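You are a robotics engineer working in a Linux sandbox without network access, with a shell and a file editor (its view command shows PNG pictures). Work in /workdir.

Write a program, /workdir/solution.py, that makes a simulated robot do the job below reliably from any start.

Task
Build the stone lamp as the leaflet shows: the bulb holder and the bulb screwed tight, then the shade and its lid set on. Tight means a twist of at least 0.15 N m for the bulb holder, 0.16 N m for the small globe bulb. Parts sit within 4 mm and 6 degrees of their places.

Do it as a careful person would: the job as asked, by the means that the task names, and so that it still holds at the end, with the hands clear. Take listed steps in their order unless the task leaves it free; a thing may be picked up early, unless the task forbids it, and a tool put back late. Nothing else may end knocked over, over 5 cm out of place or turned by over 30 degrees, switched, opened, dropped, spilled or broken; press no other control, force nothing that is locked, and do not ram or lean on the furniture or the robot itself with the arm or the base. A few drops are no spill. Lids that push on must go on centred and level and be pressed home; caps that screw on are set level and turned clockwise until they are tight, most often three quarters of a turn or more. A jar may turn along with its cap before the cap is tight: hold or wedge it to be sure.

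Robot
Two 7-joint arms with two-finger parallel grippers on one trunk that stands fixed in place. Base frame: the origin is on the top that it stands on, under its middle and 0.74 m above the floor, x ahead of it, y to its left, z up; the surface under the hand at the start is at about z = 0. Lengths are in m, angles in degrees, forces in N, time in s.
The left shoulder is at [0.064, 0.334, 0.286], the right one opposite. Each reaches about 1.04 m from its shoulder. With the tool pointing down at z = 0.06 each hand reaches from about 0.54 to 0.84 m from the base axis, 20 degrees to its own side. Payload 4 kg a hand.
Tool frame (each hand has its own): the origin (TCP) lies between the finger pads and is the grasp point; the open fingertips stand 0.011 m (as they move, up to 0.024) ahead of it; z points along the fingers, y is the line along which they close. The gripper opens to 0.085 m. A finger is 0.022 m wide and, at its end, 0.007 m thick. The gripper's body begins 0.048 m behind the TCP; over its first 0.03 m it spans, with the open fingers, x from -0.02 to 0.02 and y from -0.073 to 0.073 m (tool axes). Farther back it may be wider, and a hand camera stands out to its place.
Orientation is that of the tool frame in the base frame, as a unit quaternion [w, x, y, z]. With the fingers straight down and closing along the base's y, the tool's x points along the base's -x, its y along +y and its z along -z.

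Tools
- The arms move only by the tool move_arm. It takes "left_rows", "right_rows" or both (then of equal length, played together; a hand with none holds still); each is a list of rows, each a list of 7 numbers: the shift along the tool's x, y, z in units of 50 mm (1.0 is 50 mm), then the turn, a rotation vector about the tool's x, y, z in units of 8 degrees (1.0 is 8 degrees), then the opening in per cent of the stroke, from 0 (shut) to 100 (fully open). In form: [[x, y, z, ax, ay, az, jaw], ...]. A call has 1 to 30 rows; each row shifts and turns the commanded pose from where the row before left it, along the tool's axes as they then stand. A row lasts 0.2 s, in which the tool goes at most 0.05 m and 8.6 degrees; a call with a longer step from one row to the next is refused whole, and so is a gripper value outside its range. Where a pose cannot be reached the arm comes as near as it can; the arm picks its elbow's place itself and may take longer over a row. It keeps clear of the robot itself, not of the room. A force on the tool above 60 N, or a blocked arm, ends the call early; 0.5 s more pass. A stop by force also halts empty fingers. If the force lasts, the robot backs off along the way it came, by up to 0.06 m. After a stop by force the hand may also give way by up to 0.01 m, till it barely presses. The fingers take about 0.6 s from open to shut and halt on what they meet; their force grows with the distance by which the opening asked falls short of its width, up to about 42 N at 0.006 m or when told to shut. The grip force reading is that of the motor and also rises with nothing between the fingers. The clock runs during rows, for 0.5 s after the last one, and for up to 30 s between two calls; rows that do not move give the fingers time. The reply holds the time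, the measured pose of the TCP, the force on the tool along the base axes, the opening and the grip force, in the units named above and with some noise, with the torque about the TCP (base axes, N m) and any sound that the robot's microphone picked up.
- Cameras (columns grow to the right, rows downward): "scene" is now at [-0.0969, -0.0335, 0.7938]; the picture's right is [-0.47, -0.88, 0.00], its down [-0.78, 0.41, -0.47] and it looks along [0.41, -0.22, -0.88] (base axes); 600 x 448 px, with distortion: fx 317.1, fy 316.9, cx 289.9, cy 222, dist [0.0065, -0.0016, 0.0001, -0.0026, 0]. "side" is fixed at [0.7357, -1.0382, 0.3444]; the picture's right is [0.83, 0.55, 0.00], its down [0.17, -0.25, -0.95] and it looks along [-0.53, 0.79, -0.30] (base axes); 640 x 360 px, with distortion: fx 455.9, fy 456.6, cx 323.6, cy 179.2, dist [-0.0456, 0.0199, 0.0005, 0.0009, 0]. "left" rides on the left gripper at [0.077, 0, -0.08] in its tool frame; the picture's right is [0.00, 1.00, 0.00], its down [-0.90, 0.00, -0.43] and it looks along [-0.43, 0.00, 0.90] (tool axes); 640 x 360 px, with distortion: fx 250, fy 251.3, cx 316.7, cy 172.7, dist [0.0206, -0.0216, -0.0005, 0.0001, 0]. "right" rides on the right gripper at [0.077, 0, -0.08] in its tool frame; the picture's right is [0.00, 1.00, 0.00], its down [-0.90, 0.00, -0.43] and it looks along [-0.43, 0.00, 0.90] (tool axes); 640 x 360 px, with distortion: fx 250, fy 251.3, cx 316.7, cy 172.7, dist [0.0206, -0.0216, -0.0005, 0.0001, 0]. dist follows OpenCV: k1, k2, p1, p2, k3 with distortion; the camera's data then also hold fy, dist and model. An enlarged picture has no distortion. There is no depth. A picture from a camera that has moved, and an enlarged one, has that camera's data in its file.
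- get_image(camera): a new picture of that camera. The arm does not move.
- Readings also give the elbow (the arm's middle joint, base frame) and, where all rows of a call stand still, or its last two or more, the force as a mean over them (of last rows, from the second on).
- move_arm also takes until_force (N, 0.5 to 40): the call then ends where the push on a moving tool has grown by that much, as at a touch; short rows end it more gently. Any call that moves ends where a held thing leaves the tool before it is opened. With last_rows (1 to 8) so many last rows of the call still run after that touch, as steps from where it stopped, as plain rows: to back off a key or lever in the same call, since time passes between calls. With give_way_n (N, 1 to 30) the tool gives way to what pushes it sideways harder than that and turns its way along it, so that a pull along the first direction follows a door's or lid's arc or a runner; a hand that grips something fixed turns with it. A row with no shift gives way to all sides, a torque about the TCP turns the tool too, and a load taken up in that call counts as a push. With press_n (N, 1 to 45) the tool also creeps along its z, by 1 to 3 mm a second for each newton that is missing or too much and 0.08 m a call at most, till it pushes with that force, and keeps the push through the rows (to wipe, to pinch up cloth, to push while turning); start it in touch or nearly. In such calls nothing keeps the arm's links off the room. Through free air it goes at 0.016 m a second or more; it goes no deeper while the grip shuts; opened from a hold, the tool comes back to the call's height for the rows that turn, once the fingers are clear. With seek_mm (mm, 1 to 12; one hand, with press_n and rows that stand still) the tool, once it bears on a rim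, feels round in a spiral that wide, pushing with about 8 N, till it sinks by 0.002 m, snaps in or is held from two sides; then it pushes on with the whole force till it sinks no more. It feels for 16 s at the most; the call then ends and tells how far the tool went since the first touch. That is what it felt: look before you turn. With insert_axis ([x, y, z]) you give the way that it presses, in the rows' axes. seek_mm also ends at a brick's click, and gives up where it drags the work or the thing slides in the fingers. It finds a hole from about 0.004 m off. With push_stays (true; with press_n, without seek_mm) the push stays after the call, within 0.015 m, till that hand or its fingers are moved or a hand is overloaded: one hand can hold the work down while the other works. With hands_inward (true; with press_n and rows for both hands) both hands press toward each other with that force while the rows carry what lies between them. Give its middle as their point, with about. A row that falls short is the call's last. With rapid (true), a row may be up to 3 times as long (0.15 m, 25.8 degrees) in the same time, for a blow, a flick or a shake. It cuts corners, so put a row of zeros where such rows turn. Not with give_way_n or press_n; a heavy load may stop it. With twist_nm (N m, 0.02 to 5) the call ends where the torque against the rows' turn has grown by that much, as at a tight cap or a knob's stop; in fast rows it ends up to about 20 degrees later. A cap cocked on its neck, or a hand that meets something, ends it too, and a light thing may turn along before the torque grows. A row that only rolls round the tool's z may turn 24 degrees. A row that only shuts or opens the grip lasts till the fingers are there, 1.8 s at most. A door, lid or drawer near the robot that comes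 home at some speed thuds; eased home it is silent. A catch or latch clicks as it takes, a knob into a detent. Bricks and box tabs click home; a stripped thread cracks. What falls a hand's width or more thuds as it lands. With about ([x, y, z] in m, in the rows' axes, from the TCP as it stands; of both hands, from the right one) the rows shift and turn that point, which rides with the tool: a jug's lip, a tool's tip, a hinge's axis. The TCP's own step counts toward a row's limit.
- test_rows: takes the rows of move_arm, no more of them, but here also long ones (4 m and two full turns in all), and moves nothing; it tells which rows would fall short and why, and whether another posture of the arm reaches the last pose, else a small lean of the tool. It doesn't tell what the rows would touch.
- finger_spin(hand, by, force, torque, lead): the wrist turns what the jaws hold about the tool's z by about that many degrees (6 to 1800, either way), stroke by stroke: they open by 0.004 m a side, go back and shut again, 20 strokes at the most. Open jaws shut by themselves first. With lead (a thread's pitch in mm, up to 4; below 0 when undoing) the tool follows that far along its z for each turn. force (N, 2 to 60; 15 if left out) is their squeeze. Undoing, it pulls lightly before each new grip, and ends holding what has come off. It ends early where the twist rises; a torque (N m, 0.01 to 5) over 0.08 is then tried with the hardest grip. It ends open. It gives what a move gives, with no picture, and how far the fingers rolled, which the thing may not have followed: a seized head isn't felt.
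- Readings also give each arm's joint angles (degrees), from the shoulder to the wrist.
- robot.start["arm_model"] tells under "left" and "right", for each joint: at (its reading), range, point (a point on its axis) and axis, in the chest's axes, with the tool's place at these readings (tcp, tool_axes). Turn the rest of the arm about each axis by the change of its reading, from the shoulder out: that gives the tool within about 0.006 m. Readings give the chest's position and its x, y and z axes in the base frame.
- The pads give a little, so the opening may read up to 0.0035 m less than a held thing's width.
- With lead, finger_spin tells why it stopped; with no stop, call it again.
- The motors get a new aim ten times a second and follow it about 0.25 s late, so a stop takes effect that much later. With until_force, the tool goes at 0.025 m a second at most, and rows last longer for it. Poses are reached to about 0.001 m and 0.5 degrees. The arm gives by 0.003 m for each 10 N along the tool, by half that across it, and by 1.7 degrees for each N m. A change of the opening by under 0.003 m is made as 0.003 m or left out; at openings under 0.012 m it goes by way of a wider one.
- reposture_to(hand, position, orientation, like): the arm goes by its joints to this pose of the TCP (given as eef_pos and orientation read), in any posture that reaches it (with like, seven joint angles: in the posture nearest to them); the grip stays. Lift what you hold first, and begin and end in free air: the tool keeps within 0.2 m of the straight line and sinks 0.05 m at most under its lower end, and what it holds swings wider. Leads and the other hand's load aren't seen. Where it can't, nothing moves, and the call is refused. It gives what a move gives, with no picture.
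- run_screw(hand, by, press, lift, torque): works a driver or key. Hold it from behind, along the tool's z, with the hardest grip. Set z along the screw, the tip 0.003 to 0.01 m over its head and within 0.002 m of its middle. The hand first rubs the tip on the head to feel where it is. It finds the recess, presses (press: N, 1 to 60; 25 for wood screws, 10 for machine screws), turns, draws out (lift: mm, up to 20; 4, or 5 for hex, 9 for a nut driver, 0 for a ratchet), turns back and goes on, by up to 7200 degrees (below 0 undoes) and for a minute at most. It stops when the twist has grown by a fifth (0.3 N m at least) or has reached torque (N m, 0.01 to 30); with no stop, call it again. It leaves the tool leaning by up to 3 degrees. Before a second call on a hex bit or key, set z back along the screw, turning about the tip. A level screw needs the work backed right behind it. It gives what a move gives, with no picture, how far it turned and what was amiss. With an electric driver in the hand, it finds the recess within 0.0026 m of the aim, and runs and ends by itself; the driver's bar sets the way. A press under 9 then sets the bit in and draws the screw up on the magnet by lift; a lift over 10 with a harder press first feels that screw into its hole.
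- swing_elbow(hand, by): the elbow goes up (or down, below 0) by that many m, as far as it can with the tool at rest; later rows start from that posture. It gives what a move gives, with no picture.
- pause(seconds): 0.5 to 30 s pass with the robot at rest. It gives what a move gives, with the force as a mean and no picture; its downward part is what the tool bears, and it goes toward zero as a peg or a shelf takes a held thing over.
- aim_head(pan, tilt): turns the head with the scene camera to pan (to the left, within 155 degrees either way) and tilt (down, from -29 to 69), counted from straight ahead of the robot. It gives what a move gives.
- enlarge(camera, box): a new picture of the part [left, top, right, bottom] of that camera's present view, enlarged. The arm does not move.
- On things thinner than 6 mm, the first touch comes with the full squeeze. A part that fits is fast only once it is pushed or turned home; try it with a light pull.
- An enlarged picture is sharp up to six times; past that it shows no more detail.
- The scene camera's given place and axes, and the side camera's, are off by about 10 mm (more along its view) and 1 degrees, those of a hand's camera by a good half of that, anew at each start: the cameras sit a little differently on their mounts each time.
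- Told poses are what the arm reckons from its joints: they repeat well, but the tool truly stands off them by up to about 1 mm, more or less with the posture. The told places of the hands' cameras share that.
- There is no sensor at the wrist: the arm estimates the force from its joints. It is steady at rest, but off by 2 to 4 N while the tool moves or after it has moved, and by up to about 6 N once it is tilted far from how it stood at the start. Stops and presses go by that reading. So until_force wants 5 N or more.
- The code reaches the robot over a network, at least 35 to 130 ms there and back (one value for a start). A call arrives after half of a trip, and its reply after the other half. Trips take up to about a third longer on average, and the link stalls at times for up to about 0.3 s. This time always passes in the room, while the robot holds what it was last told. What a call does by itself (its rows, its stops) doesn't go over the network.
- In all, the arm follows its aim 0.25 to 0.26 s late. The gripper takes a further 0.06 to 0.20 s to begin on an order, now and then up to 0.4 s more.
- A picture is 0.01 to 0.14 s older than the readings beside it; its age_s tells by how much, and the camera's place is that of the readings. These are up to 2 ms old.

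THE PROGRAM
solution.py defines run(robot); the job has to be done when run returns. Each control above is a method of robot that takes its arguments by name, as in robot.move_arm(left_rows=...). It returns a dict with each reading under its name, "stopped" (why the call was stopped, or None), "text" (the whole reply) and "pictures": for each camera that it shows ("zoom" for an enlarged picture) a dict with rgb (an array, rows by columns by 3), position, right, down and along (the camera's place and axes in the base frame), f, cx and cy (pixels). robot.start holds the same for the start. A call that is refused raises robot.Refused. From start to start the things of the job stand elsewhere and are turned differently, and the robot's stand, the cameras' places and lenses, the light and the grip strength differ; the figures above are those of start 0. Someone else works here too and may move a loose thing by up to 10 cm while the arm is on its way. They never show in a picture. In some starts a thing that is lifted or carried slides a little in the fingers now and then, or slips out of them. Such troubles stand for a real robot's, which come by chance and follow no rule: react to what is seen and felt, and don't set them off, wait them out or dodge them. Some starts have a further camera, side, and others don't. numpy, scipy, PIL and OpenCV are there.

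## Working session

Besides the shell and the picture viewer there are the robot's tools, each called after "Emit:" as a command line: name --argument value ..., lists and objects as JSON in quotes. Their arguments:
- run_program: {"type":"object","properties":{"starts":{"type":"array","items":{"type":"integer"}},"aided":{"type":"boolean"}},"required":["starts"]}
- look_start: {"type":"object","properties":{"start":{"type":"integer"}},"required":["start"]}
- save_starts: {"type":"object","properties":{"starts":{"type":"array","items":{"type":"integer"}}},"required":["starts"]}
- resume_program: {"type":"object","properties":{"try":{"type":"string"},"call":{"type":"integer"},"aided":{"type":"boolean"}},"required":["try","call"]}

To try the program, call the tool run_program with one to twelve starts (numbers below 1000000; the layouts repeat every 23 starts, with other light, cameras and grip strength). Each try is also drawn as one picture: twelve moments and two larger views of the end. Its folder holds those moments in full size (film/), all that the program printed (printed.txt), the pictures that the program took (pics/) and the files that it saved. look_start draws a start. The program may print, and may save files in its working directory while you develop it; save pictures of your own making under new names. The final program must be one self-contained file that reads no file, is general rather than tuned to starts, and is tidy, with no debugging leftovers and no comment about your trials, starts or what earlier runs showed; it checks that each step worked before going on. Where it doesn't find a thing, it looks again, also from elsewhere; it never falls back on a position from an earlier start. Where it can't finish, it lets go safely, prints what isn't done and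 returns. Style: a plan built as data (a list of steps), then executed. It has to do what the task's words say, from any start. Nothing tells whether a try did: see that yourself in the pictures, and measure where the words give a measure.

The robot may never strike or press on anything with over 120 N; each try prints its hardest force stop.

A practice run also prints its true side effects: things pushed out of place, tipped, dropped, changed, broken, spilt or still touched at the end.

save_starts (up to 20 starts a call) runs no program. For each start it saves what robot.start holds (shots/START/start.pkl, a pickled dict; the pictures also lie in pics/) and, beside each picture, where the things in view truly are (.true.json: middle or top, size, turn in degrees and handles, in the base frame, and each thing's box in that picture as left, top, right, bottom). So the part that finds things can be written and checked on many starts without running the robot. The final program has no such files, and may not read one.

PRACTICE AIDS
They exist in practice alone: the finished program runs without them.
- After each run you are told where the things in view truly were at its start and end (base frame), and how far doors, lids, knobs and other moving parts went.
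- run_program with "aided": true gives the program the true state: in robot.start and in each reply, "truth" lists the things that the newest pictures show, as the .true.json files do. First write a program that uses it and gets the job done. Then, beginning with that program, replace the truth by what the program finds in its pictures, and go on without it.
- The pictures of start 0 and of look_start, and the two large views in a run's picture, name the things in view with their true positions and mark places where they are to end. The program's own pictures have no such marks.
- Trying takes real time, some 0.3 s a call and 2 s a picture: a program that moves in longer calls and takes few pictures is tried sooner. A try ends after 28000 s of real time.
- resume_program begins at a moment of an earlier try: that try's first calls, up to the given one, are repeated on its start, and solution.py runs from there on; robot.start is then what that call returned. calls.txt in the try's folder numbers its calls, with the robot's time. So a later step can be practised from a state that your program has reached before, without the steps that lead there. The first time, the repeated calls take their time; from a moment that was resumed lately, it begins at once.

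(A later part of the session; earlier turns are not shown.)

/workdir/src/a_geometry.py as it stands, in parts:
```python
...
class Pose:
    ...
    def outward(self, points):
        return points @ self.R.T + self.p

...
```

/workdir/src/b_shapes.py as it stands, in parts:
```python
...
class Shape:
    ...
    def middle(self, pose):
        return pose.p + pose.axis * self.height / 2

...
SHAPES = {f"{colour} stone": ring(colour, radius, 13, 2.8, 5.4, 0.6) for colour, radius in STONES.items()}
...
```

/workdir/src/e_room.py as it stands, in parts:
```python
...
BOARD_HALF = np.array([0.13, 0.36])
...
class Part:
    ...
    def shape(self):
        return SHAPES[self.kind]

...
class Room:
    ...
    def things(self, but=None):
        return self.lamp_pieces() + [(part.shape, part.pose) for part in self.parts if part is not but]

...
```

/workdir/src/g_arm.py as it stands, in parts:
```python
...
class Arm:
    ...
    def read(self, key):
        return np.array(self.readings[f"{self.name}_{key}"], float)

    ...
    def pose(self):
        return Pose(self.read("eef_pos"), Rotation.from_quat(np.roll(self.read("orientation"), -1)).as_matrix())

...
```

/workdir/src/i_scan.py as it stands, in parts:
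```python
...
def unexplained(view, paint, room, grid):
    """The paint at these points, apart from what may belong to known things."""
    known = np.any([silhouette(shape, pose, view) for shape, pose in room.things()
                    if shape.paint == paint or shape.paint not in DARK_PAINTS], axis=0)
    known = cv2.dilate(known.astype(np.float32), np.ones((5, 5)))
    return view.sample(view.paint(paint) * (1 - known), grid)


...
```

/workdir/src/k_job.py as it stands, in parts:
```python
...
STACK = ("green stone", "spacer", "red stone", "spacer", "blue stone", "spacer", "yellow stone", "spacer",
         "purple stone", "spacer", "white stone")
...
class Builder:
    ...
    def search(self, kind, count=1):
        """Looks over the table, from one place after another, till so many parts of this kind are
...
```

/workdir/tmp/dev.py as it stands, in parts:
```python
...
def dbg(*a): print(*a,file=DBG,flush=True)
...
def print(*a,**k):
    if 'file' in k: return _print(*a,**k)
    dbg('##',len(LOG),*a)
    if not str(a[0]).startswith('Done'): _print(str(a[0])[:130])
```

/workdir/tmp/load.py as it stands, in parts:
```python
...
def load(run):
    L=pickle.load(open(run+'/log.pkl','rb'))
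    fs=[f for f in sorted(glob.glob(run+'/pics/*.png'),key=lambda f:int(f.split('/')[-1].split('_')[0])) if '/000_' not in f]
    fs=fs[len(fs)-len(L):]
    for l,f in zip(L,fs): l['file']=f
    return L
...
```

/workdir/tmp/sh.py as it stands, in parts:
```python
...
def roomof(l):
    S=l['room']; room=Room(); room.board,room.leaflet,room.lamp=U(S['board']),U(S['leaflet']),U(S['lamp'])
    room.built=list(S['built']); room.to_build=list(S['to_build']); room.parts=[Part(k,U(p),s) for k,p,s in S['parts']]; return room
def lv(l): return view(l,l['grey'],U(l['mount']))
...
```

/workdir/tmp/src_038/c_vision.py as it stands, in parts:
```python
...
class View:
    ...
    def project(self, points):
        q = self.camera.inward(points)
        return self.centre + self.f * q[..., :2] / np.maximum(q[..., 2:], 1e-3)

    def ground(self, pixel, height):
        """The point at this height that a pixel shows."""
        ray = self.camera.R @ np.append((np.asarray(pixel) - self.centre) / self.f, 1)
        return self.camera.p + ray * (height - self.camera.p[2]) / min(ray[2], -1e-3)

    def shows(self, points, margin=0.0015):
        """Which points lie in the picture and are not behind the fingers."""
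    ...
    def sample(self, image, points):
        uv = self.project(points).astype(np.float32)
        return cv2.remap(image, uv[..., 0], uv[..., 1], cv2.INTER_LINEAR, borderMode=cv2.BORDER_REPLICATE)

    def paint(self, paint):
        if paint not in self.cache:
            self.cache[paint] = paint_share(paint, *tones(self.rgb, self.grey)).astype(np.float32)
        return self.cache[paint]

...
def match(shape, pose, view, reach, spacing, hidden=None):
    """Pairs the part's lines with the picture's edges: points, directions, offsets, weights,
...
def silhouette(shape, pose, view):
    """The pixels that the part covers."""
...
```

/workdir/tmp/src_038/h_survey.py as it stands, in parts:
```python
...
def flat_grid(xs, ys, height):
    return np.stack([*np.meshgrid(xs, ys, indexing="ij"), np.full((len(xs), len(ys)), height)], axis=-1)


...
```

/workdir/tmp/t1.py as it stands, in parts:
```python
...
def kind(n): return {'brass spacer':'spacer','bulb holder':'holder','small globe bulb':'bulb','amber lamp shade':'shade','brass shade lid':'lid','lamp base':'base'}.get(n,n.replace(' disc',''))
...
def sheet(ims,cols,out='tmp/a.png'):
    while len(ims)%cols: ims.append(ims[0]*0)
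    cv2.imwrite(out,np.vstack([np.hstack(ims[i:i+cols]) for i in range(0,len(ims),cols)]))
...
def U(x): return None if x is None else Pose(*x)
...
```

Emit:
run_program --starts '[82,0,2,6,8,15]' --aided true

```text
start 82: the program ran to its end; ended at 762 s after 444 calls; force stops 0; side effects: lamp stone was dropped, not set down; lamp stone was dropped, not set down; lamp stone was dropped, not set down; lamp stone was dropped, not set down; picture: runs/039_start82/film.png
truly, at the start (base frame, m): green stone disc middle [0.255, 0.106, 0.019], turned 92.0 degrees; brass spacer middle [0.398, -0.284, 0.017], turned 7.0 degrees; red stone disc middle [0.17, 0.116, 0.016], turned 155.0 degrees; brass spacer middle [0.292, -0.395, 0.017], turned -80.0 degrees; blue stone disc middle [0.155, -0.01, 0.019], turned 72.0 degrees; brass spacer middle [0.393, -0.516, 0.017], turned -122.0 degrees; yellow stone disc middle [0.34, 0.029, 0.019], turned 120.0 degrees; brass spacer middle [0.403, -0.47, 0.017], turned -167.0 degrees; purple stone disc middle [0.138, -0.122, 0.014], turned 29.0 degrees; brass spacer middle [0.293, -0.314, 0.017], turned 127.0 degrees; white stone disc middle [0.25, -0.097, 0.019], turned 80.0 degrees; amber lamp shade middle [0.308, -0.631, 0.046], turned -115.0 degrees; brass shade lid middle [0.365, -0.368, 0.026], turned -77.0 degrees; bulb holder middle [0.208, -0.426, 0.03], turned 45.0 degrees; small globe bulb middle [0.392, -0.575, 0.026], turned -143.0 degrees; lamp leaflet middle [0.529, -0.029, 0.133], turned -89.0 degrees
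truly, at the end (base frame, m): green stone disc middle [0.245, -0.215, 0.048], turned 104.0 degrees; brass spacer middle [0.245, -0.214, 0.103], turned -173.0 degrees; red stone disc middle [0.245, -0.215, 0.07], turned -88.0 degrees; brass spacer middle [0.245, -0.215, 0.059], turned -79.0 degrees; blue stone disc middle [0.245, -0.215, 0.092], turned 124.0 degrees; brass spacer middle [0.393, -0.516, 0.017], turned -122.0 degrees; yellow stone disc middle [0.245, -0.215, 0.114], turned -50.0 degrees; brass spacer middle [0.403, -0.47, 0.017], turned -167.0 degrees; purple stone disc middle [0.116, -0.116, 0.007], turned 35.0 degrees; brass spacer middle [0.245, -0.214, 0.081], turned -172.0 degrees; white stone disc middle [0.247, -0.086, 0.019], turned 83.0 degrees; amber lamp shade middle [0.308, -0.632, 0.046], turned -115.0 degrees; brass shade lid middle [0.365, -0.368, 0.026], turned -77.0 degrees; bulb holder middle [0.208, -0.426, 0.03], turned 45.0 degrees; small globe bulb middle [0.391, -0.572, 0.026], turned 179.0 degrees
Trying again to put the green stone on: TEST drop over lamp r=68.
Trying again to put the green stone on: the green stone was hemmed in and had to be slid out first.
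Trying again to put the spacer on: TEST drop over lamp r=58.
Trying again to put the spacer on: it is not on the lamp.
Trying again to put the red stone on: TEST drop over lamp r=34.
Trying again to put the spacer on: TEST drop over lamp r=69.
Trying again to put the spacer on: it is not on the lamp.
Trying again to put the blue stone on: TEST drop over spacer r=136.
Trying again to put the spacer on: TEST drop over lamp r=55.
Trying again to put the yellow stone on: TEST drop over lamp r=57.
cpu 185 t 761.7 pics 153 calls 291 built 7

start 0: the program ran to its end; ended at 815 s after 486 calls; force stops 0; side effects: lamp stone was dropped, not set down; lamp stone was dropped, not set down; lamp stone was dropped, not set down; lamp stone was dropped, not set down; picture: runs/039_start0/film.png
truly, at the start (base frame, m): green stone disc middle [0.409, -0.009, 0.019], turned -180.0 degrees; brass spacer middle [0.458, -0.504, 0.017], turned -87.0 degrees; red stone disc middle [0.304, 0.035, 0.019], turned -160.0 degrees; brass spacer middle [0.417, -0.529, 0.017], turned 83.0 degrees; blue stone disc middle [0.28, -0.363, 0.019], turned -167.0 degrees; brass spacer middle [0.501, -0.466, 0.017], turned -122.0 degrees; yellow stone disc middle [0.322, 0.14, 0.007], turned -10.0 degrees; brass spacer middle [0.398, -0.421, 0.017], turned 121.0 degrees; purple stone disc middle [0.475, -0.084, 0.019], turned -130.0 degrees; brass spacer middle [0.358, -0.632, 0.005], turned 119.0 degrees; white stone disc middle [0.239, -0.046, 0.014], turned 131.0 degrees; amber lamp shade middle [0.375, -0.344, 0.051], turned 177.0 degrees; brass shade lid middle [0.503, -0.595, 0.026], turned -30.0 degrees; bulb holder middle [0.302, -0.454, 0.03], turned 170.0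 degrees; small globe bulb middle [0.431, -0.6, 0.025], turned -3.0 degrees; lamp leaflet middle [0.627, -0.03, 0.133], turned -90.0 degrees
truly, at the end (base frame, m): green stone disc middle [0.346, -0.214, 0.048], turned -157.0 degrees; brass spacer middle [0.345, -0.215, 0.081], turned -42.0 degrees; red stone disc middle [0.345, -0.215, 0.07], turned 88.0 degrees; brass spacer middle [0.417, -0.529, 0.017], turned 83.0 degrees; blue stone disc middle [0.345, -0.215, 0.092], turned -129.0 degrees; brass spacer middle [0.346, -0.215, 0.103], turned 12.0 degrees; yellow stone disc middle [0.345, -0.214, 0.114], turned -75.0 degrees; brass spacer middle [0.345, -0.214, 0.059], turned 135.0 degrees; purple stone disc middle [0.475, -0.084, 0.019], turned -130.0 degrees; brass spacer middle [0.484, -0.109, 0.023], turned 9.0 degrees; white stone disc middle [0.239, -0.046, 0.014], turned 131.0 degrees; amber lamp shade middle [0.454, -0.351, 0.051], turned 176.0 degrees; brass shade lid middle [0.503, -0.595, 0.026], turned -30.0 degrees; bulb holder middle [0.302, -0.454, 0.03], turned 170.0 degrees; small globe bulb middle [0.431, -0.6, 0.025], turned -3.0 degrees
Trying again to put the green stone on: TEST drop over lamp r=65.
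Trying again to put the green stone on: the green stone was hemmed in and had to be slid out first.
Trying again to put the green stone on: the green stone was hemmed in and had to be slid out first.
Trying again to put the spacer on: TEST drop over blue stone r=158.
Trying again to put the spacer on: it is not on the lamp.
Trying again to put the red stone on: TEST drop over lamp r=52.
Trying again to put the spacer on: TEST drop over spacer r=335.
Trying again to put the blue stone on: TEST drop over lamp r=50.
Trying again to put the blue stone on: the blue stone was hemmed in and had to be slid out first.
Trying again to put the blue stone on: the blue stone was hemmed in and had to be slid out first.
Trying again to put the spacer on: TEST drop over lamp r=54.
Trying again to put the yellow stone on: TEST drop over lamp r=58.
cpu 195 t 814.7 pics 162 calls 324 built 7

start 2: the program ran to its end; ended at 794 s after 431 calls; force stops 0; side effects: lamp stone was dropped, not set down; lamp stone was dropped, not set down; lamp stone was dropped, not set down; picture: runs/039_start2/film.png
truly, at the start (base frame, m): green stone disc middle [0.38, 0.431, 0.019], turned -167.0 degrees; brass spacer middle [0.357, 0.072, 0.017], turned -112.0 degrees; red stone disc middle [0.227, 0.635, 0.013], turned 173.0 degrees; brass spacer middle [0.275, 0.163, 0.017], turned -165.0 degrees; blue stone disc middle [0.16, 0.456, 0.019], turned -177.0 degrees; brass spacer middle [0.357, 0.009, 0.017], turned 91.0 degrees; yellow stone disc middle [0.361, 0.584, 0.019], turned -95.0 degrees; brass spacer middle [0.392, 0.177, 0.017], turned -49.0 degrees; purple stone disc middle [0.386, 0.293, 0.019], turned -9.0 degrees; brass spacer middle [0.352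, 0.233, 0.017], turned 121.0 degrees; white stone disc middle [0.141, 0.566, 0.015], turned -153.0 degrees; amber lamp shade middle [0.286, -0.152, 0.039], turned -168.0 degrees; brass shade lid middle [0.287, 0.064, 0.026], turned 89.0 degrees; bulb holder middle [0.2, 0.074, 0.03], turned 105.0 degrees; small globe bulb middle [0.226, -0.029, 0.031], turned 48.0 degrees; lamp leaflet middle [0.527, 0.47, 0.133], turned -90.0 degrees
truly, at the end (base frame, m): green stone disc middle [0.244, 0.285, 0.048], turned -111.0 degrees; brass spacer middle [0.245, 0.286, 0.081], turned -7.0 degrees; red stone disc middle [0.244, 0.285, 0.07], turned -134.0 degrees; brass spacer middle [0.245, 0.285, 0.059], turned -165.0 degrees; blue stone disc middle [0.245, 0.285, 0.092], turned 163.0 degrees; brass spacer middle [0.321, 0.215, 0.017], turned 101.0 degrees; yellow stone disc middle [0.361, 0.584, 0.019], turned -95.0 degrees; brass spacer middle [0.282, 0.103, 0.017], turned 63.0 degrees; purple stone disc middle [0.386, 0.293, 0.019], turned -9.0 degrees; brass spacer middle [0.225, 0.243, 0.041], turned 20.0 degrees; white stone disc middle [0.141, 0.566, 0.014], turned -153.0 degrees; amber lamp shade middle [0.286, -0.152, 0.039], turned -168.0 degrees; brass shade lid middle [0.287, 0.064, 0.026], turned 89.0 degrees; bulb holder middle [0.2, 0.074, 0.03], turned 105.0 degrees; small globe bulb middle [0.224, -0.027, 0.031], turned 105.0 degrees
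truly, parts that move: iron heat dial turns from 0 (shut) to 270 (open) degrees: 0 at the start, 0 to 0 on the way, 0 at the end
Trying again to put the green stone on: TEST drop over lamp r=54.
Trying again to put the spacer on: TEST drop over lamp r=37.
Trying again to put the red stone on: TEST drop over lamp r=67.
Trying again to put the spacer on: TEST drop over lamp r=72.
Trying again to put the spacer on: it is not on the lamp.
Trying again to put the blue stone on: TEST drop over spacer r=172.
Trying again to put the spacer on: TEST drop over lamp r=47.
Stopped
cpu 132 t 793.9 pics 152 calls 279 built 6

start 6: the program ran to its end; ended at 885 s after 483 calls; force stops 0; side effects: lamp stone was dropped, not set down; lamp stone was dropped, not set down; lamp stone was dropped, not set down; lamp stone was dropped, not set down; picture: runs/039_start6/film.png
truly, at the start (base frame, m): green stone disc middle [0.336, 0.351, 0.019], turned -173.0 degrees; brass spacer middle [0.267, -0.22, 0.017], turned 154.0 degrees; red stone disc middle [0.219, 0.266, 0.019], turned -48.0 degrees; brass spacer middle [0.407, -0.059, 0.017], turned 109.0 degrees; blue stone disc middle [0.178, 0.163, 0.019], turned 34.0 degrees; brass spacer middle [0.388, -0.294, 0.017], turned -114.0 degrees; yellow stone disc middle [0.241, 0.37, 0.015], turned 25.0 degrees; brass spacer middle [0.238, -0.06, 0.017], turned 69.0 degrees; purple stone disc middle [0.386, 0.048, 0.019], turned -78.0 degrees; brass spacer middle [0.42, -0.101, 0.011], turned 90.0 degrees; white stone disc middle [0.152, 0.364, 0.016], turned -25.0 degrees; amber lamp shade middle [0.376, -0.389, 0.045], turned -80.0 degrees; brass shade lid middle [0.396, -0.196, 0.026], turned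 -57.0 degrees; bulb holder middle [0.186, -0.15, 0.03], turned 151.0 degrees; small globe bulb middle [0.285, -0.351, 0.025], turned -114.0 degrees; lamp leaflet middle [0.524, 0.205, 0.133], turned -90.0 degrees
truly, at the end (base frame, m): green stone disc middle [0.245, 0.034, 0.048], turned 57.0 degrees; brass spacer middle [0.314, 0.009, 0.023], turned 131.0 degrees; red stone disc middle [0.245, 0.035, 0.07], turned -116.0 degrees; brass spacer middle [0.245, 0.035, 0.059], turned 54.0 degrees; blue stone disc middle [0.245, 0.035, 0.092], turned -9.0 degrees; brass spacer middle [0.245, 0.035, 0.081], turned -161.0 degrees; yellow stone disc middle [0.244, 0.035, 0.114], turned -13.0 degrees; purple stone disc middle [0.397, 0.06, 0.019], turned -57.0 degrees; brass spacer middle [0.33, 0.075, 0.017], turned -145.0 degrees; white stone disc middle [0.152, 0.364, 0.015], turned -25.0 degrees; amber lamp shade middle [0.376, -0.389, 0.045], turned -80.0 degrees; brass shade lid middle [0.396, -0.196, 0.026], turned -57.0 degrees; bulb holder middle [0.186, -0.15, 0.03], turned 151.0 degrees; small globe bulb middle [0.285, -0.351, 0.025], turned -114.0 degrees; lamp leaflet middle [0.524, 0.205, 0.133], turned -90.0 degrees
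truly, parts that move: iron heat dial turns from 0 (shut) to 270 (open) degrees: 0 at the start, 0 to 0 on the way, 0 at the end
Trying again to put the green stone on: TEST drop over lamp r=47.
Trying again to put the spacer on: the spacer was hemmed in and had to be slid out first.
Trying again to put the spacer on: TEST drop over lamp r=52.
Trying again to put the red stone on: TEST drop over lamp r=71.
Trying again to put the red stone on: the red stone was hemmed in and had to be slid out first.
Trying again to put the spacer on: TEST drop over lamp r=32.
Trying again to put the blue stone on: TEST drop over lamp r=50.
Trying again to put the blue stone on: the blue stone was hemmed in and had to be slid out first.
Trying again to put the spacer on: TEST drop over lamp r=31.
Trying again to put the yellow stone on: TEST drop over lamp r=52.
cpu 239 t 885.0 pics 163 calls 320 built 7

start 8: the program ran to its end; ended at 678 s after 430 calls; force stops 0; side effects: lamp stone was dropped, not set down; lamp stone was dropped, not set down; lamp stone was dropped, not set down; lamp stone was dropped, not set down; picture: runs/039_start8/film.png
truly, at the start (base frame, m): green stone disc middle [0.364, -0.192, 0.019], turned 59.0 degrees; brass spacer middle [0.329, -0.545, 0.017], turned 26.0 degrees; red stone disc middle [0.28, 0.133, 0.013], turned -123.0 degrees; brass spacer middle [0.287, -0.545, 0.017], turned -151.0 degrees; blue stone disc middle [0.183, -0.008, 0.019], turned 105.0 degrees; brass spacer middle [0.22, -0.36, 0.017], turned -100.0 degrees; yellow stone disc middle [0.358, 0.129, 0.013], turned 175.0 degrees; brass spacer middle [0.249, -0.638, 0.005], turned 134.0 degrees; purple stone disc middle [0.229, -0.106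, 0.019], turned -73.0 degrees; brass spacer middle [0.325, -0.373, 0.017], turned -128.0 degrees; white stone disc middle [0.085, -0.014, 0.007], turned 40.0 degrees; amber lamp shade middle [0.394, -0.652, 0.039], turned 84.0 degrees; brass shade lid middle [0.337, -0.478, 0.026], turned 179.0 degrees; bulb holder middle [0.199, -0.48, 0.03], turned -173.0 degrees; small globe bulb middle [0.398, -0.415, 0.026], turned -56.0 degrees; lamp leaflet middle [0.529, -0.03, 0.133], turned -90.0 degrees
truly, at the end (base frame, m): green stone disc middle [0.244, -0.214, 0.048], turned -22.0 degrees; brass spacer middle [0.329, -0.545, 0.017], turned 26.0 degrees; red stone disc middle [0.244, -0.215, 0.07], turned 145.0 degrees; brass spacer middle [0.287, -0.545, 0.017], turned -151.0 degrees; blue stone disc middle [0.245, -0.214, 0.092], turned 134.0 degrees; brass spacer middle [0.244, -0.215, 0.059], turned -99.0 degrees; yellow stone disc middle [0.245, -0.214, 0.114], turned 174.0 degrees; brass spacer middle [0.244, -0.214, 0.081], turned -99.0 degrees; purple stone disc middle [0.235, -0.008, 0.019], turned -99.0 degrees; brass spacer middle [0.245, -0.214, 0.103], turned -136.0 degrees; white stone disc middle [0.085, -0.014, 0.007], turned 40.0 degrees; amber lamp shade middle [0.394, -0.652, 0.039], turned 84.0 degrees; brass shade lid middle [0.337, -0.478, 0.026], turned 179.0 degrees; bulb holder middle [0.199, -0.48, 0.03], turned -173.0 degrees; small globe bulb middle [0.4, -0.413, 0.026], turned -18.0 degrees
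Trying again to put the green stone on: TEST drop over lamp r=51.
Trying again to put the spacer on: TEST drop over lamp r=56.
Trying again to put the red stone on: TEST drop over lamp r=29.
Trying again to put the spacer on: TEST drop over lamp r=38.
Trying again to put the blue stone on: TEST drop over lamp r=68.
Trying again to put the spacer on: TEST drop over lamp r=74.
Trying again to put the yellow stone on: TEST drop over lamp r=34.
cpu 130 t 677.7 pics 142 calls 288 built 7

start 15: the program ran to its end; ended at 1178 s after 623 calls; force stops 0; side effects: lamp stone was dropped, not set down; lamp stone was dropped, not set down; lamp stone was dropped, not set down; lamp stone was dropped, not set down; picture: runs/039_start15/film.png
truly, at the start (base frame, m): green stone disc middle [0.358, 0.28, 0.019], turned 141.0 degrees; brass spacer middle [0.301, -0.158, 0.017], turned 43.0 degrees; red stone disc middle [0.304, 0.39, 0.019], turned 83.0 degrees; brass spacer middle [0.348, -0.175, 0.017], turned -133.0 degrees; blue stone disc middle [0.229, 0.239, 0.019], turned -16.0 degrees; brass spacer middle [0.424, -0.221, 0.005], turned 60.0 degrees; yellow stone disc middle [0.387, 0.381, 0.019], turned -14.0 degrees; brass spacer middle [0.395, -0.154, 0.017], turned 177.0 degrees; purple stone disc middle [0.369, 0.194, 0.019], turned -57.0 degrees; brass spacer middle [0.425, -0.336, 0.005], turned -89.0 degrees; white stone disc middle [0.22, 0.376, 0.019], turned -50.0 degrees; amber lamp shade middle [0.246, -0.341, 0.045], turned -77.0 degrees; brass shade lid middle [0.252, -0.026, 0.026], turned -81.0 degrees; bulb holder middle [0.214, -0.132, 0.03], turned -162.0 degrees; small globe bulb middle [0.396, -0.01, 0.025],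 turned -151.0 degrees; lamp leaflet middle [0.527, 0.27, 0.133], turned -90.0 degrees
truly, at the end (base frame, m): green stone disc middle [0.243, 0.089, 0.048], turned -40.0 degrees; brass spacer middle [0.244, 0.088, 0.103], turned -66.0 degrees; red stone disc middle [0.244, 0.088, 0.07], turned 113.0 degrees; brass spacer middle [0.243, 0.089, 0.081], turned -118.0 degrees; blue stone disc middle [0.243, 0.089, 0.092], turned -27.0 degrees; brass spacer middle [0.244, 0.088, 0.059], turned 107.0 degrees; yellow stone disc middle [0.243, 0.089, 0.114], turned 60.0 degrees; brass spacer middle [0.179, -0.122, 0.023], turned 83.0 degrees; purple stone disc middle [0.369, 0.194, 0.019], turned -57.0 degrees; brass spacer middle [0.208, 0.081, 0.047], turned -75.0 degrees; white stone disc middle [0.219, 0.375, 0.019], turned -50.0 degrees; amber lamp shade middle [0.246, -0.341, 0.045], turned -77.0 degrees; brass shade lid middle [0.257, -0.033, 0.026], turned -70.0 degrees; bulb holder middle [0.214, -0.132, 0.03], turned -162.0 degrees; small globe bulb middle [0.396, -0.01, 0.025], turned -151.0 degrees; lamp leaflet middle [0.527, 0.27, 0.133], turned -90.0 degrees
truly, parts that move: iron heat dial turns from 0 (shut) to 270 (open) degrees: 0 at the start, 0 to 0 on the way, 0 at the end
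Trying again to put the green stone on: the jaws closed to 0 mm, which is not the green stone's width.
Trying again to put the green stone on: TEST drop over lamp r=58.
Trying again to put the spacer on: TEST drop over lamp r=40.
Trying again to put the red stone on: TEST drop over white stone r=287.
Trying again to put the spacer on: TEST drop over lamp r=47.
Trying again to put the spacer on: it is not on the lamp.
Trying again to put the blue stone on: TEST drop over lamp r=51.
Trying again to put the blue stone on: the blue stone was hemmed in and had to be slid out first.
Trying again to put the blue stone on: the blue stone was hemmed in and had to be slid out first.
Trying again to put the spacer on: TEST drop over lamp r=33.
Trying again to put the spacer on: it is not on the lamp.
Trying again to put the yellow stone on: TEST drop over lid r=115.
cpu 231 t 1177.7 pics 213 calls 410 built 7
```

```bash
cd /workdir && cat tmp/old/out.txt | head -9; python - <<'E'
import glob,re,collections,numpy as np
seats=29.5+np.cumsum([0]+[13,9]*5); D=collections.defaultdict(list)
for f in sorted(glob.glob('runs/0[23]*/dbg.txt')):
    k=None
    for l in open(f):
        m=re.match(r'(\d+) (\w+)',l)
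        if m: k=int(m[1]); lean=re.search(r'lean (\S+)',l)
        m=re.search(r'release z (\S+)',l)
        if m and k is not None and k<11 and float(m[1])>seats[k]: D[k%2].append((round(float(m[1])-seats[k]),f[5:-8],k))
for k in D: print('spacer' if k else 'stone',len(D[k]),sorted(D[k])[::-1][:14])
E
tail -n 9 runs/039_start2/dbg.txt | cut -c1-200; for s in 15 6 0; do echo == $s; grep -A7 'TEST' runs/039_start$s/dbg.txt | grep -v -E 'lamp pic|grip pic|release|Done|seated' | sed -e 's/Trying again to put the //; s/stopped in row.*mu //' | cut -c1-170; done | head -75
```

```text
bulb {'WRONG': 2, 'ok': 34} 3.3s
holder {'ok': 25} 4.1s
lid {'ok': 25, 'WRONG': 1} 3.2s
shade {'ok': 148, 'none': 94} 3.4s
spacer {'ok': 41} 5.3s
spacer/ {'ok': 16, 'WRONG': 4} 3.3s
stone {'ok': 36} 2.4s
stone/ {'ok': 35} 3.7s
032_start16 45 bulb z0.47 got bulb 0.34 d12 tilt 43/75
stone 302 [(314, '032_start17', 2), (72, '034_start15', 2), (60, '032_start7', 4), (57, '034_start12', 0), (52, '032_start6', 4), (41, '038_start71', 2), (40, '036_start44', 4), (39, '039_start2', 2), (36, '038_start81', 2), (30, '034_start7', 2), (27, '027_start0', 6), (22, '038_start80', 0), (21, '036_start34', 0), (19, '037_start51', 4)]
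spacer 257 [(109, '020_start0', 1), (108, '020_start0', 1), (108, '020_start0', 1), (63, '036_start33', 3), (61, '037_start49', 5), (57, '036_start36', 3), (44, '027_start2', 3), (42, '038_start81', 3), (36, '020_start4', 1), (36, '020_start0', 1), (32, '037_start49', 1), (32, '036_start37', 1), (27, '036_start45', 1), (27, '020_start4', 1)]
   inspect pic 123 seated ['m0.59 off1.3 dz0.1 tilt0.3']
## 124 Done put the blue stone on
5 spacer right pic 125 at [353.1, 232.7, 16.5] tilt 0 score 0.44 lean 0.0 slant 0 cost 0.98 space 16.9 slack 18 err [1.1, -0.3, -0.5] tilt 0/0
   grip pic 126  open 22.0 moved [-0.5, -0.5, 0.4] lean -0.1 err [0.9, -1.1, -0.9] tilt 0/1
   lamp pic 127 moved [0.7, -0.6] score 0.46 err [0.3, -0.9]
   ! right move_arm [] 607.7 None thud [225.5, 242.1, 219.5] 
## 128 Trying again to put the spacer on: TEST drop over lamp r=47.
   inspect pic 130 not on the lamp ['m-0.01 off0.7 dz0.4 tilt4.8', 'm-0.00 off2.2 dz1.6 tilt10.0']
## 152 Stopped put the spacer on the spacer is nowhere to be seen
== 15
## 68 green stone on: TEST drop over lamp r=58.
0 green stone right pic 71 at [365.5, 67.0, 18.5] tilt 0 score 0.72 lean 32.0 slant 32 cost 0.71 space 10.5 slack 20 err [-1.5, -1.0, -0.5] tilt 0/180
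1 spacer right pic 76 at [424.8, -337.6, 4.5] tilt 0 score 0.64 lean 32.0 slant 32 cost 1.07 space 49.0 slack 12 err [-0.2, -1.6, -0.5] tilt 0/0
--
## 79 spacer on: TEST drop over lamp r=40.
1 spacer left pic 82 at [423.1, -219.8, 4.5] tilt 0 score 0.64 lean 32.0 slant 32 cost 1.15 space 11.1 slack 32 err [-0.9, 1.2, -0.5] tilt 0/0
2 red stone right pic 87 at [302.4, 388.6, 18.5] tilt 0 score 0.59 lean 32.0 slant 32 cost 0.64 space 16.0 slack 23 err [-1.6, -1.4, -0.5] tilt 0/0
--
## 90 red stone on: TEST drop over white stone r=287.
2 red stone right pic 98 at [219.9, 371.1, 18.5] tilt 0 score 0.21 lean 32.0 slant 32 cost 0.65 space 46.5 slack 40 err [-1.1, -0.9, -13.5] tilt 0/0
   ! right move_arm ['until_force'] 353.4 stopped in row 4 (right hand): the force on the tool changed by as muc  [247.7, 83.5, 182.5] 
--
## 108 spacer on: TEST drop over lamp r=47.
   inspect pic 110 not on the lamp ['m0.00 off0.5 dz0.3 tilt7.2', 'm0.01 off0.5 dz0.3 tilt10.6']
## 138 spacer on: it is not on the lamp.
3 spacer left pic 139 at [348.5, -173.8, 16.5] tilt 0 score 0.61 lean 32.0 slant 32 cost 1.02 space 16.6 slack 35 err [0.5, 1.2, -0.5] tilt 0/0
--
## 149 blue stone on: TEST drop over lamp r=51.
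4 blue stone left SLIDE [-38.9, -38.9, 0.0] pic 152 at [220.6, 8.6, 27.1] slant 0
   ! left move_arm ['until_force'] 729.4 stopped in row 11 (left hand): the force on the tool changed by as muc  [221.0, 7.9, 63.5] 
## 153 blue stone on: the blue stone was hemmed in and had to be slid out first.
4 blue stone left SLIDE [-27.5, -47.6, 0.0] pic 156 at [207.3, -6.6, 18.5] slant 0
   ! left move_arm ['until_force'] 780.7 stopped in row 11 (left hand): the force on the tool changed by as muc  [207.3, -7.3, 48.9] 
## 157 blue stone on: the blue stone was hemmed in and had to be slid out first.
4 blue stone left pic 160 at [182.2, -53.4, 18.5] tilt 0 score 0.52 lean 32.0 slant 32 cost 0.63 space 15.0 slack 18 err [0.2, 1.6, -0.5] tilt 0/0
--
## 190 spacer on: TEST drop over lamp r=33.
   inspect pic 192 not on the lamp ['m-0.00 off1.3 dz0.8 tilt4.6', 'm0.01 off2.9 dz2.1 tilt4.6']
## 197 spacer on: it is not on the lamp.
5 spacer right pic 198 at [120.8, 45.8, 4.5] tilt 0 score 0.47 lean 0.0 slant 0 cost 1.07 space 22.1 slack 12 err [-1.2, -0.2, -0.5] tilt 0/0
--
## 206 yellow stone on: TEST drop over lid r=115.
6 yellow stone right pic 209 at [303.5, -3.1, 18.5] tilt 0 score 0.58 lean 15.0 slant 15 cost 0.88 space 8.3 slack 20 err [-0.5, -2.1, -0.5] tilt 0/0
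   ! right move_arm ['until_force'] 1157.5 stopped in row 4 (right hand): the force on the tool changed by as muc  [248.2, 89.9, 195.7] 
   ! right move_arm ['press_n', 'seek_mm', 'insert_axis'] 1164.0 stopped in row 10 (right hand): it sank and bears again, or is held fr  [248.2, 89.8, 132.2] 
== 6
## 66 green stone on: TEST drop over lamp r=47.
0 green stone right pic 71 at [392.5, -40.2, 18.5] tilt 0 score 0.41 lean 32.0 slant 32 cost 0.66 space 13.8 slack 22 err [-0.5, 1.8, -5.5] tilt 0/168
--
## 90 spacer on: TEST drop over lamp r=52.
1 spacer right pic 93 at [409.2, -61.9, 16.5] tilt 0 score 0.57 lean 32.0 slant 32 cost 1.02 space 31.3 slack 17 err [0.2, 1.1, -0.5] tilt 0/0
   ! right move_arm ['until_force'] 357.0 stopped in row 4 (right hand): the force on the tool changed by as muc  [242.1, 39.5, 199.3] 
--
## 101 red stone on: TEST drop over lamp r=71.
2 red stone left SLIDE [38.9, -38.9, 0.0] pic 104 at [280.4, -52.3, 18.9] slant 0
   ! left move_arm ['until_force'] 458.0 stopped in row 11 (left hand): the force on the tool changed by as muc  [280.5, -52.3, 48.7] 
## 105 red stone on: the red stone was hemmed in and had to be slid out first.
2 red stone left pic 108 at [318.9, -91.5, 18.5] tilt 0 score 0.58 lean 32.0 slant 32 cost 0.63 space 24.0 slack 17 err [0.9, -0.5, -0.5] tilt 0/0
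--
## 116 spacer on: TEST drop over lamp r=32.
3 spacer left pic 119 at [389.3, -294.7, 16.5] tilt 0 score 0.46 lean 32.0 slant 32 cost 1.02 space 38.4 slack 26 err [1.3, -0.7, -0.5] tilt 0/0
   ! left move_arm ['until_force'] 590.9 stopped in row 3 (left hand): the force on the tool changed by as much  [251.6, 38.6, 200.1] 
--
## 129 blue stone on: TEST drop over lamp r=50.
4 blue stone left SLIDE [14.2, -53.1, 0.0] pic 133 at [343.0, 44.7, 18.5] slant 25
   ! left move_arm ['until_force'] 704.0 stopped in row 10 (left hand): the force on the tool changed by as muc  [345.4, 47.3, 56.8] 
## 134 blue stone on: the blue stone was hemmed in and had to be slid out first.
4 blue stone left pic 137 at [355.9, -5.4, 18.5] tilt 0 score 0.47 lean 32.0 slant 32 cost 0.81 space 7.4 slack 18 err [0.9, -1.4, -0.5] tilt 0/0
--
## 145 spacer on: TEST drop over lamp r=31.
5 spacer right pic 148 at [272.1, 205.1, 16.5] tilt 0 score 0.38 lean 0.0 slant 0 cost 0.94 space 49.0 slack 39 err [0.1, 1.1, -0.5] tilt 0/0
6 yellow stone left pic 153 at [242.3, 369.1, 13.7] tilt 21 score 0.33 lean 32.0 slant 22 cost 0.69 space 49.0 slack 7 err [1.3, -0.9, -1.3] tilt 21/22
--
## 156 yellow stone on: TEST drop over lamp r=52.
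6 yellow stone left pic 159 at [169.7, -29.4, 18.5] tilt 0 score 0.5 lean 15.0 slant 15 cost 0.82 space 19.8 slack 23 err [0.7, -0.4, -0.5] tilt 0/0
== 0
## 64 green stone on: TEST drop over lamp r=65.
0 green stone left SLIDE [0.0, 55.0, 0.0] pic 67 at [275.2, -191.1, 30.6] slant 0
## 68 green stone on: the green stone was hemmed in and had to be slid out first.
0 green stone left SLIDE [14.2, 53.1, 0.0] pic 71 at [272.2, -183.0, 29.2] slant 0
## 72 green stone on: the green stone was hemmed in and had to be slid out first.
0 green stone left pic 75 at [257.6, -171.1, 18.5] tilt 0 score 0.59 lean 32.0 slant 32 cost 0.78 space 19.3 slack 13 err [-0.4, 0.9, -0.5] tilt 0/0
--
## 83 spacer on: TEST drop over blue stone r=158.
```

```bash
cd /workdir && for r in 034_start15 034_start12 032_start7; do grep -B4 -E 'release z (1[23][0-9]|8[67])\.' runs/$r/dbg.txt | head -5 | cut -c1-150; done; cat > tmp/t49.py <<'E'
exec(open('tmp/sh.py').read().split("if __name__")[0])
r,kindname,tp=sys.argv[1],sys.argv[2],np.array(eval(sys.argv[3])); L=load('runs/'+r); ims=[]
for i in range(*map(int,sys.argv[4:6])):
    l=L[i]; v=lv(l); room=roomof(l); cell=.003; sh=SHAPES[kindname]
    if l['by'][0]!='scan': print(i,l['by'][0]); continue
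    grid=room.board.outward(flat_grid(*(np.arange(-h,h,cell) for h in BOARD_HALF+.05),.02)); far=np.linalg.norm(flat_grid(*[np.arange(-16,17)*cell]*2,0),axis=-1)
    kern=np.where(far<sh.radius,1/np.sum(far<sh.radius),0); halo=(far>sh.radius+.006)&(far<sh.radius+.016); kern-=.3*halo/halo.sum()
    near=np.linalg.norm(grid-v.ground(v.project(tp),.02),axis=-1)<.012
    if not v.shows(tp) or not near.any(): continue
    print(i,'score',cv2.filter2D(unexplained(v,sh.paint,room,grid),-1,kern)[near].max().round(2),'raw',cv2.filter2D(v.sample(v.paint(sh.paint),grid),-1,kern)[near].max().round(2),end='; ')
    u=v.project(tp); c=cv2.getRectSubPix(np.clip(v.rgb[...,::-1]*1.3,0,255).astype('u1'),(48,48),tuple(map(float,u))); p=cv2.getRectSubPix((v.paint(sh.paint)*255).astype('u1'),(48,48),tuple(map(float,u)))
    ims.append(cv2.resize(np.vstack([c,np.dstack([p]*3)]),None,fx=3,fy=3,interpolation=cv2.INTER_CUBIC))
sheet(ims[:10],10)
E
python tmp/t49.py 039_start2 spacer "[.225,.243,.041]" 128 152
```

```text
2 red stone right pic 71 at [303.2, 389.1, 18.5] tilt 0 score 0.62 lean 32.0 slant 32 cost 0.63 slack 17 err [-0.8, -0.9, -0.5] tilt 0/0
   grip pic 72  open 53.6 moved [0.2, -1.2, 0.0] lean 31.2 err [-0.3, -1.4, 0.6] tilt 1/0
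   lamp pic 73 moved [-0.1, -1.5] score 0.49 err [-0.6, -0.4]
   ! right move_arm ['until_force'] 235.4 stopped in row 3 (right hand): the force on the tool changed by as muc  [247.2, 82.4, 195.6] 
   release z 123.9 F [1.  1.3 0.6]
0 green stone right pic 67 at [354.0, 410.9, 18.5] tilt 0 score 0.7 lean 32.0 slant 32 cost 0.66 slack 21 err [1.0, -0.1, -0.5] tilt 0/0
   grip pic 68  open 57.5 moved [0.3, -0.6, -0.7] lean 33.0 err [0.5, -0.0, -0.3] tilt 1/1
   lamp pic 69 moved [0.2, 0.2] score 0.38 err [1.0, 0.4]
   ! right move_arm ['until_force'] 149.2 stopped in row 22 (right hand): the force on the tool changed by as mu  [342.5, 184.0, 121.4] 
   release z 86.5 F [-1.4  2.3 -1.2]
   ! left move_arm ['until_force'] 353.5 stopped in row 3 (left hand): the force on the tool changed by as much  [247.4, -206.1, 174.6] 
   ! left move_arm ['press_n', 'seek_mm', 'insert_axis'] 363.8 stopped in row 10 (left hand): it sank and bears again, or is held fro  [247.0, -205.9,
   ! left move_arm ['until_force'] 364.9 stopped in row 3 (left hand): the force on the tool changed by as much  [247.0, -205.9, 167.1] 
   ! left move_arm ['press_n', 'seek_mm', 'insert_axis'] 374.7 stopped in row 10 (left hand): it sank and bears again, or is held fro  [247.0, -205.2,
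   release z 133.1 F [-3.3  1.1  1.1]
128 score 0.0 raw 0.63; 129 inspect
130 inspect
131 score 0.03 raw 0.69; 132 score 0.05 raw 0.77; 133 score 0.0 raw 0.0; 136 score 0.0 raw 0.81; 137 score 0.0 raw 0.0; 138 score 0.0 raw 0.59; 145 score 0.04 raw 0.49; 
```

View /workdir/tmp/a.png

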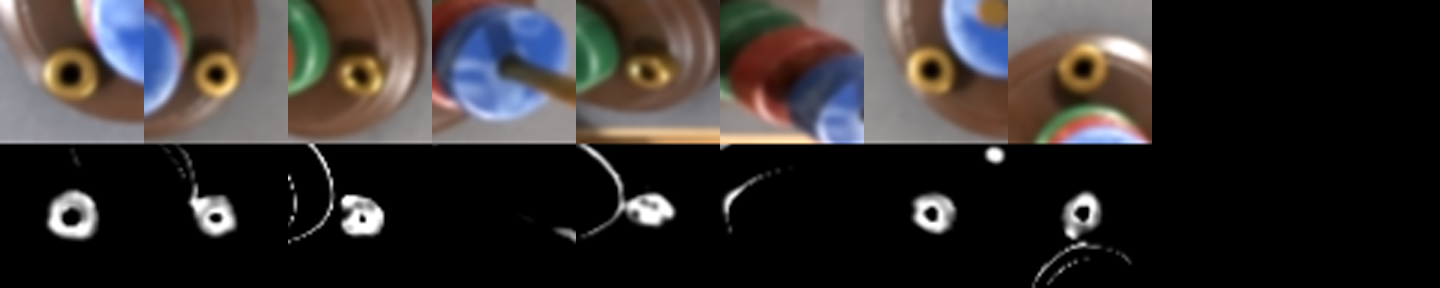

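```bash
cd /workdir && python - <<'E'
exec(open('tmp/sh.py').read().split("if __name__")[0])
L=load('runs/039_start2'); tp=np.array([.225,.243,.041])
for i in (125,128,131):
    l=L[i]; v=lv(l); room=roomof(l); u=v.project(tp).round().astype(int)
    print(i,[(s.paint,s.radius,p.p.round(3)) for s,p in room.things() if 0<=u[1]<358 and 0<=u[0]<v.rgb.shape[1] and silhouette(s,p,v)[u[1],u[0]]]); print([(p.kind,p.middle.round(3),round(p.score,2)) for p in room.parts if p.kind=='spacer'],room.to_build.count('spacer'))
print([ (t['centre'],t['tilt']) for t in things(L[131]) if 'spacer' in t['name']])
E
```

```text
125 []
[('spacer', array([0.352, 0.232, 0.017]), 0.37), ('spacer', array([0.321, 0.215, 0.017]), 0.4), ('spacer', array([0.282, 0.103, 0.017]), 0.4)] 3
128 [('brown', np.float64(0.06470000000000001), array([0.245, 0.284, 0.012])), ('white', np.float64(0.01905), array([0.232, 0.243, 0.028]))]
[('spacer', array([0.321, 0.215, 0.017]), 0.4), ('spacer', array([0.282, 0.103, 0.017]), 0.4)] 3
131 [('brown', np.float64(0.06470000000000001), array([0.245, 0.284, 0.012])), ('white', np.float64(0.01905), array([0.232, 0.243, 0.028]))]
[('spacer', array([0.321, 0.215, 0.017]), 0.4), ('spacer', array([0.282, 0.103, 0.017]), 0.4)] 3
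[([0.245, 0.286, 0.081], 0), ([0.245, 0.285, 0.059], 0), ([0.321, 0.215, 0.017], 0), ([0.282, 0.103, 0.017], 180), ([0.225, 0.243, 0.041], 0)]
```

```bash
cd /workdir && python - <<'E'
exec(open('tmp/sh.py').read().split("if __name__")[0])
import glob
for r in sorted(glob.glob('runs/039_*')):
    L=load(r); seen=set()
    for i,l in enumerate(L[:-1]):
        if l['by'][0]!='examine': continue
        old={(k,tuple(p[0].round(4))) for k,p,s in l['room']['parts']}
        for k,p,s in L[i+1]['room']['parts']:
            if (k,tuple(p[0].round(4))) in old: continue
            P=Part(k,U(p),s); T=[t for t in things(l) if kind(t['name'])==k]
            t=min(T,key=lambda t:np.linalg.norm(P.middle-t['centre']),default=None); d=9 if t is None else np.linalg.norm(P.middle-t['centre'])
            near=t is not None and t['centre'][2]>.022 and k in STACK
            if d>.008 and k not in('shade','bulb') or d>.03 or near: print(r[9:],i,k,round(s,2),P.middle.round(3),round(P.pose.tilt),'true',t and (t['centre'],t['tilt']),'' if d<.005 else 'BAD')
E
```

```text
start0 65 green stone 0.39 [ 0.276 -0.191  0.031] 29 true ([0.276, -0.192, 0.032], 29) 
start0 69 green stone 0.38 [ 0.272 -0.183  0.029] 25 true ([0.273, -0.183, 0.03], 25) 
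start0 88 spacer 0.33 [ 0.28 -0.36  0.03] 0 true ([0.28, -0.36, 0.03], 0) 
start0 100 red stone 0.47 [ 0.38  -0.294  0.026] 18 true ([0.38, -0.294, 0.027], 19) 
start0 125 blue stone 0.37 [ 0.394 -0.16   0.029] 30 true ([0.394, -0.16, 0.03], 31) 
start0 129 blue stone 0.36 [ 0.394 -0.159  0.029] 29 true ([0.395, -0.16, 0.03], 30) 
start0 145 spacer 0.37 [ 0.483 -0.109  0.023] 89 true ([0.484, -0.109, 0.023], 90) 
start15 80 spacer 0.5 [0.21  0.075 0.046] 90 true ([0.21, 0.076, 0.047], 90) 
start15 91 red stone 0.33 [0.222 0.37  0.019] 0 true ([0.221, 0.372, 0.032], 0) BAD
start15 97 white stone 0.24 [0.454 0.46  0.019] 81 true ([0.219, 0.376, 0.019], 0) BAD
start15 114 lid 0.37 [ 0.215 -0.135  0.026] 0 true ([0.254, -0.027, 0.026], 0) BAD
start15 137 spacer 0.46 [ 0.176 -0.122  0.023] 89 true ([0.179, -0.122, 0.023], 90) 
start15 150 blue stone 0.44 [0.221 0.007 0.027] 24 true ([0.222, 0.008, 0.028], 25) 
start2 46 white stone 0.22 [0.229 0.237 0.031] 64 true ([0.141, 0.566, 0.015], 28) BAD
start2 116 blue stone 0.43 [0.273 0.133 0.023] 12 true ([0.272, 0.133, 0.023], 12) 
start6 46 white stone 0.21 [0.196 0.026 0.031] 64 true ([0.152, 0.364, 0.016], 32) BAD
start6 67 green stone 0.39 [ 0.394 -0.042  0.019] 0 true ([0.393, -0.042, 0.024], 168) BAD
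start6 91 spacer 0.42 [0.317 0.012 0.022] 45 true ([0.315, 0.012, 0.023], 45) 
start6 130 blue stone 0.31 [0.344 0.047 0.019] 0 true ([0.344, 0.046, 0.023], 12) 
start8 66 green stone 0.53 [ 0.312 -0.237  0.031] 30 true ([0.312, -0.238, 0.032], 30) 
start82 95 red stone 0.36 [ 0.269 -0.126  0.024] 15 true ([0.269, -0.127, 0.025], 15) 
start82 133 spacer 0.46 [ 0.374 -0.221  0.023] 89 true ([0.374, -0.221, 0.023], 90) 
```

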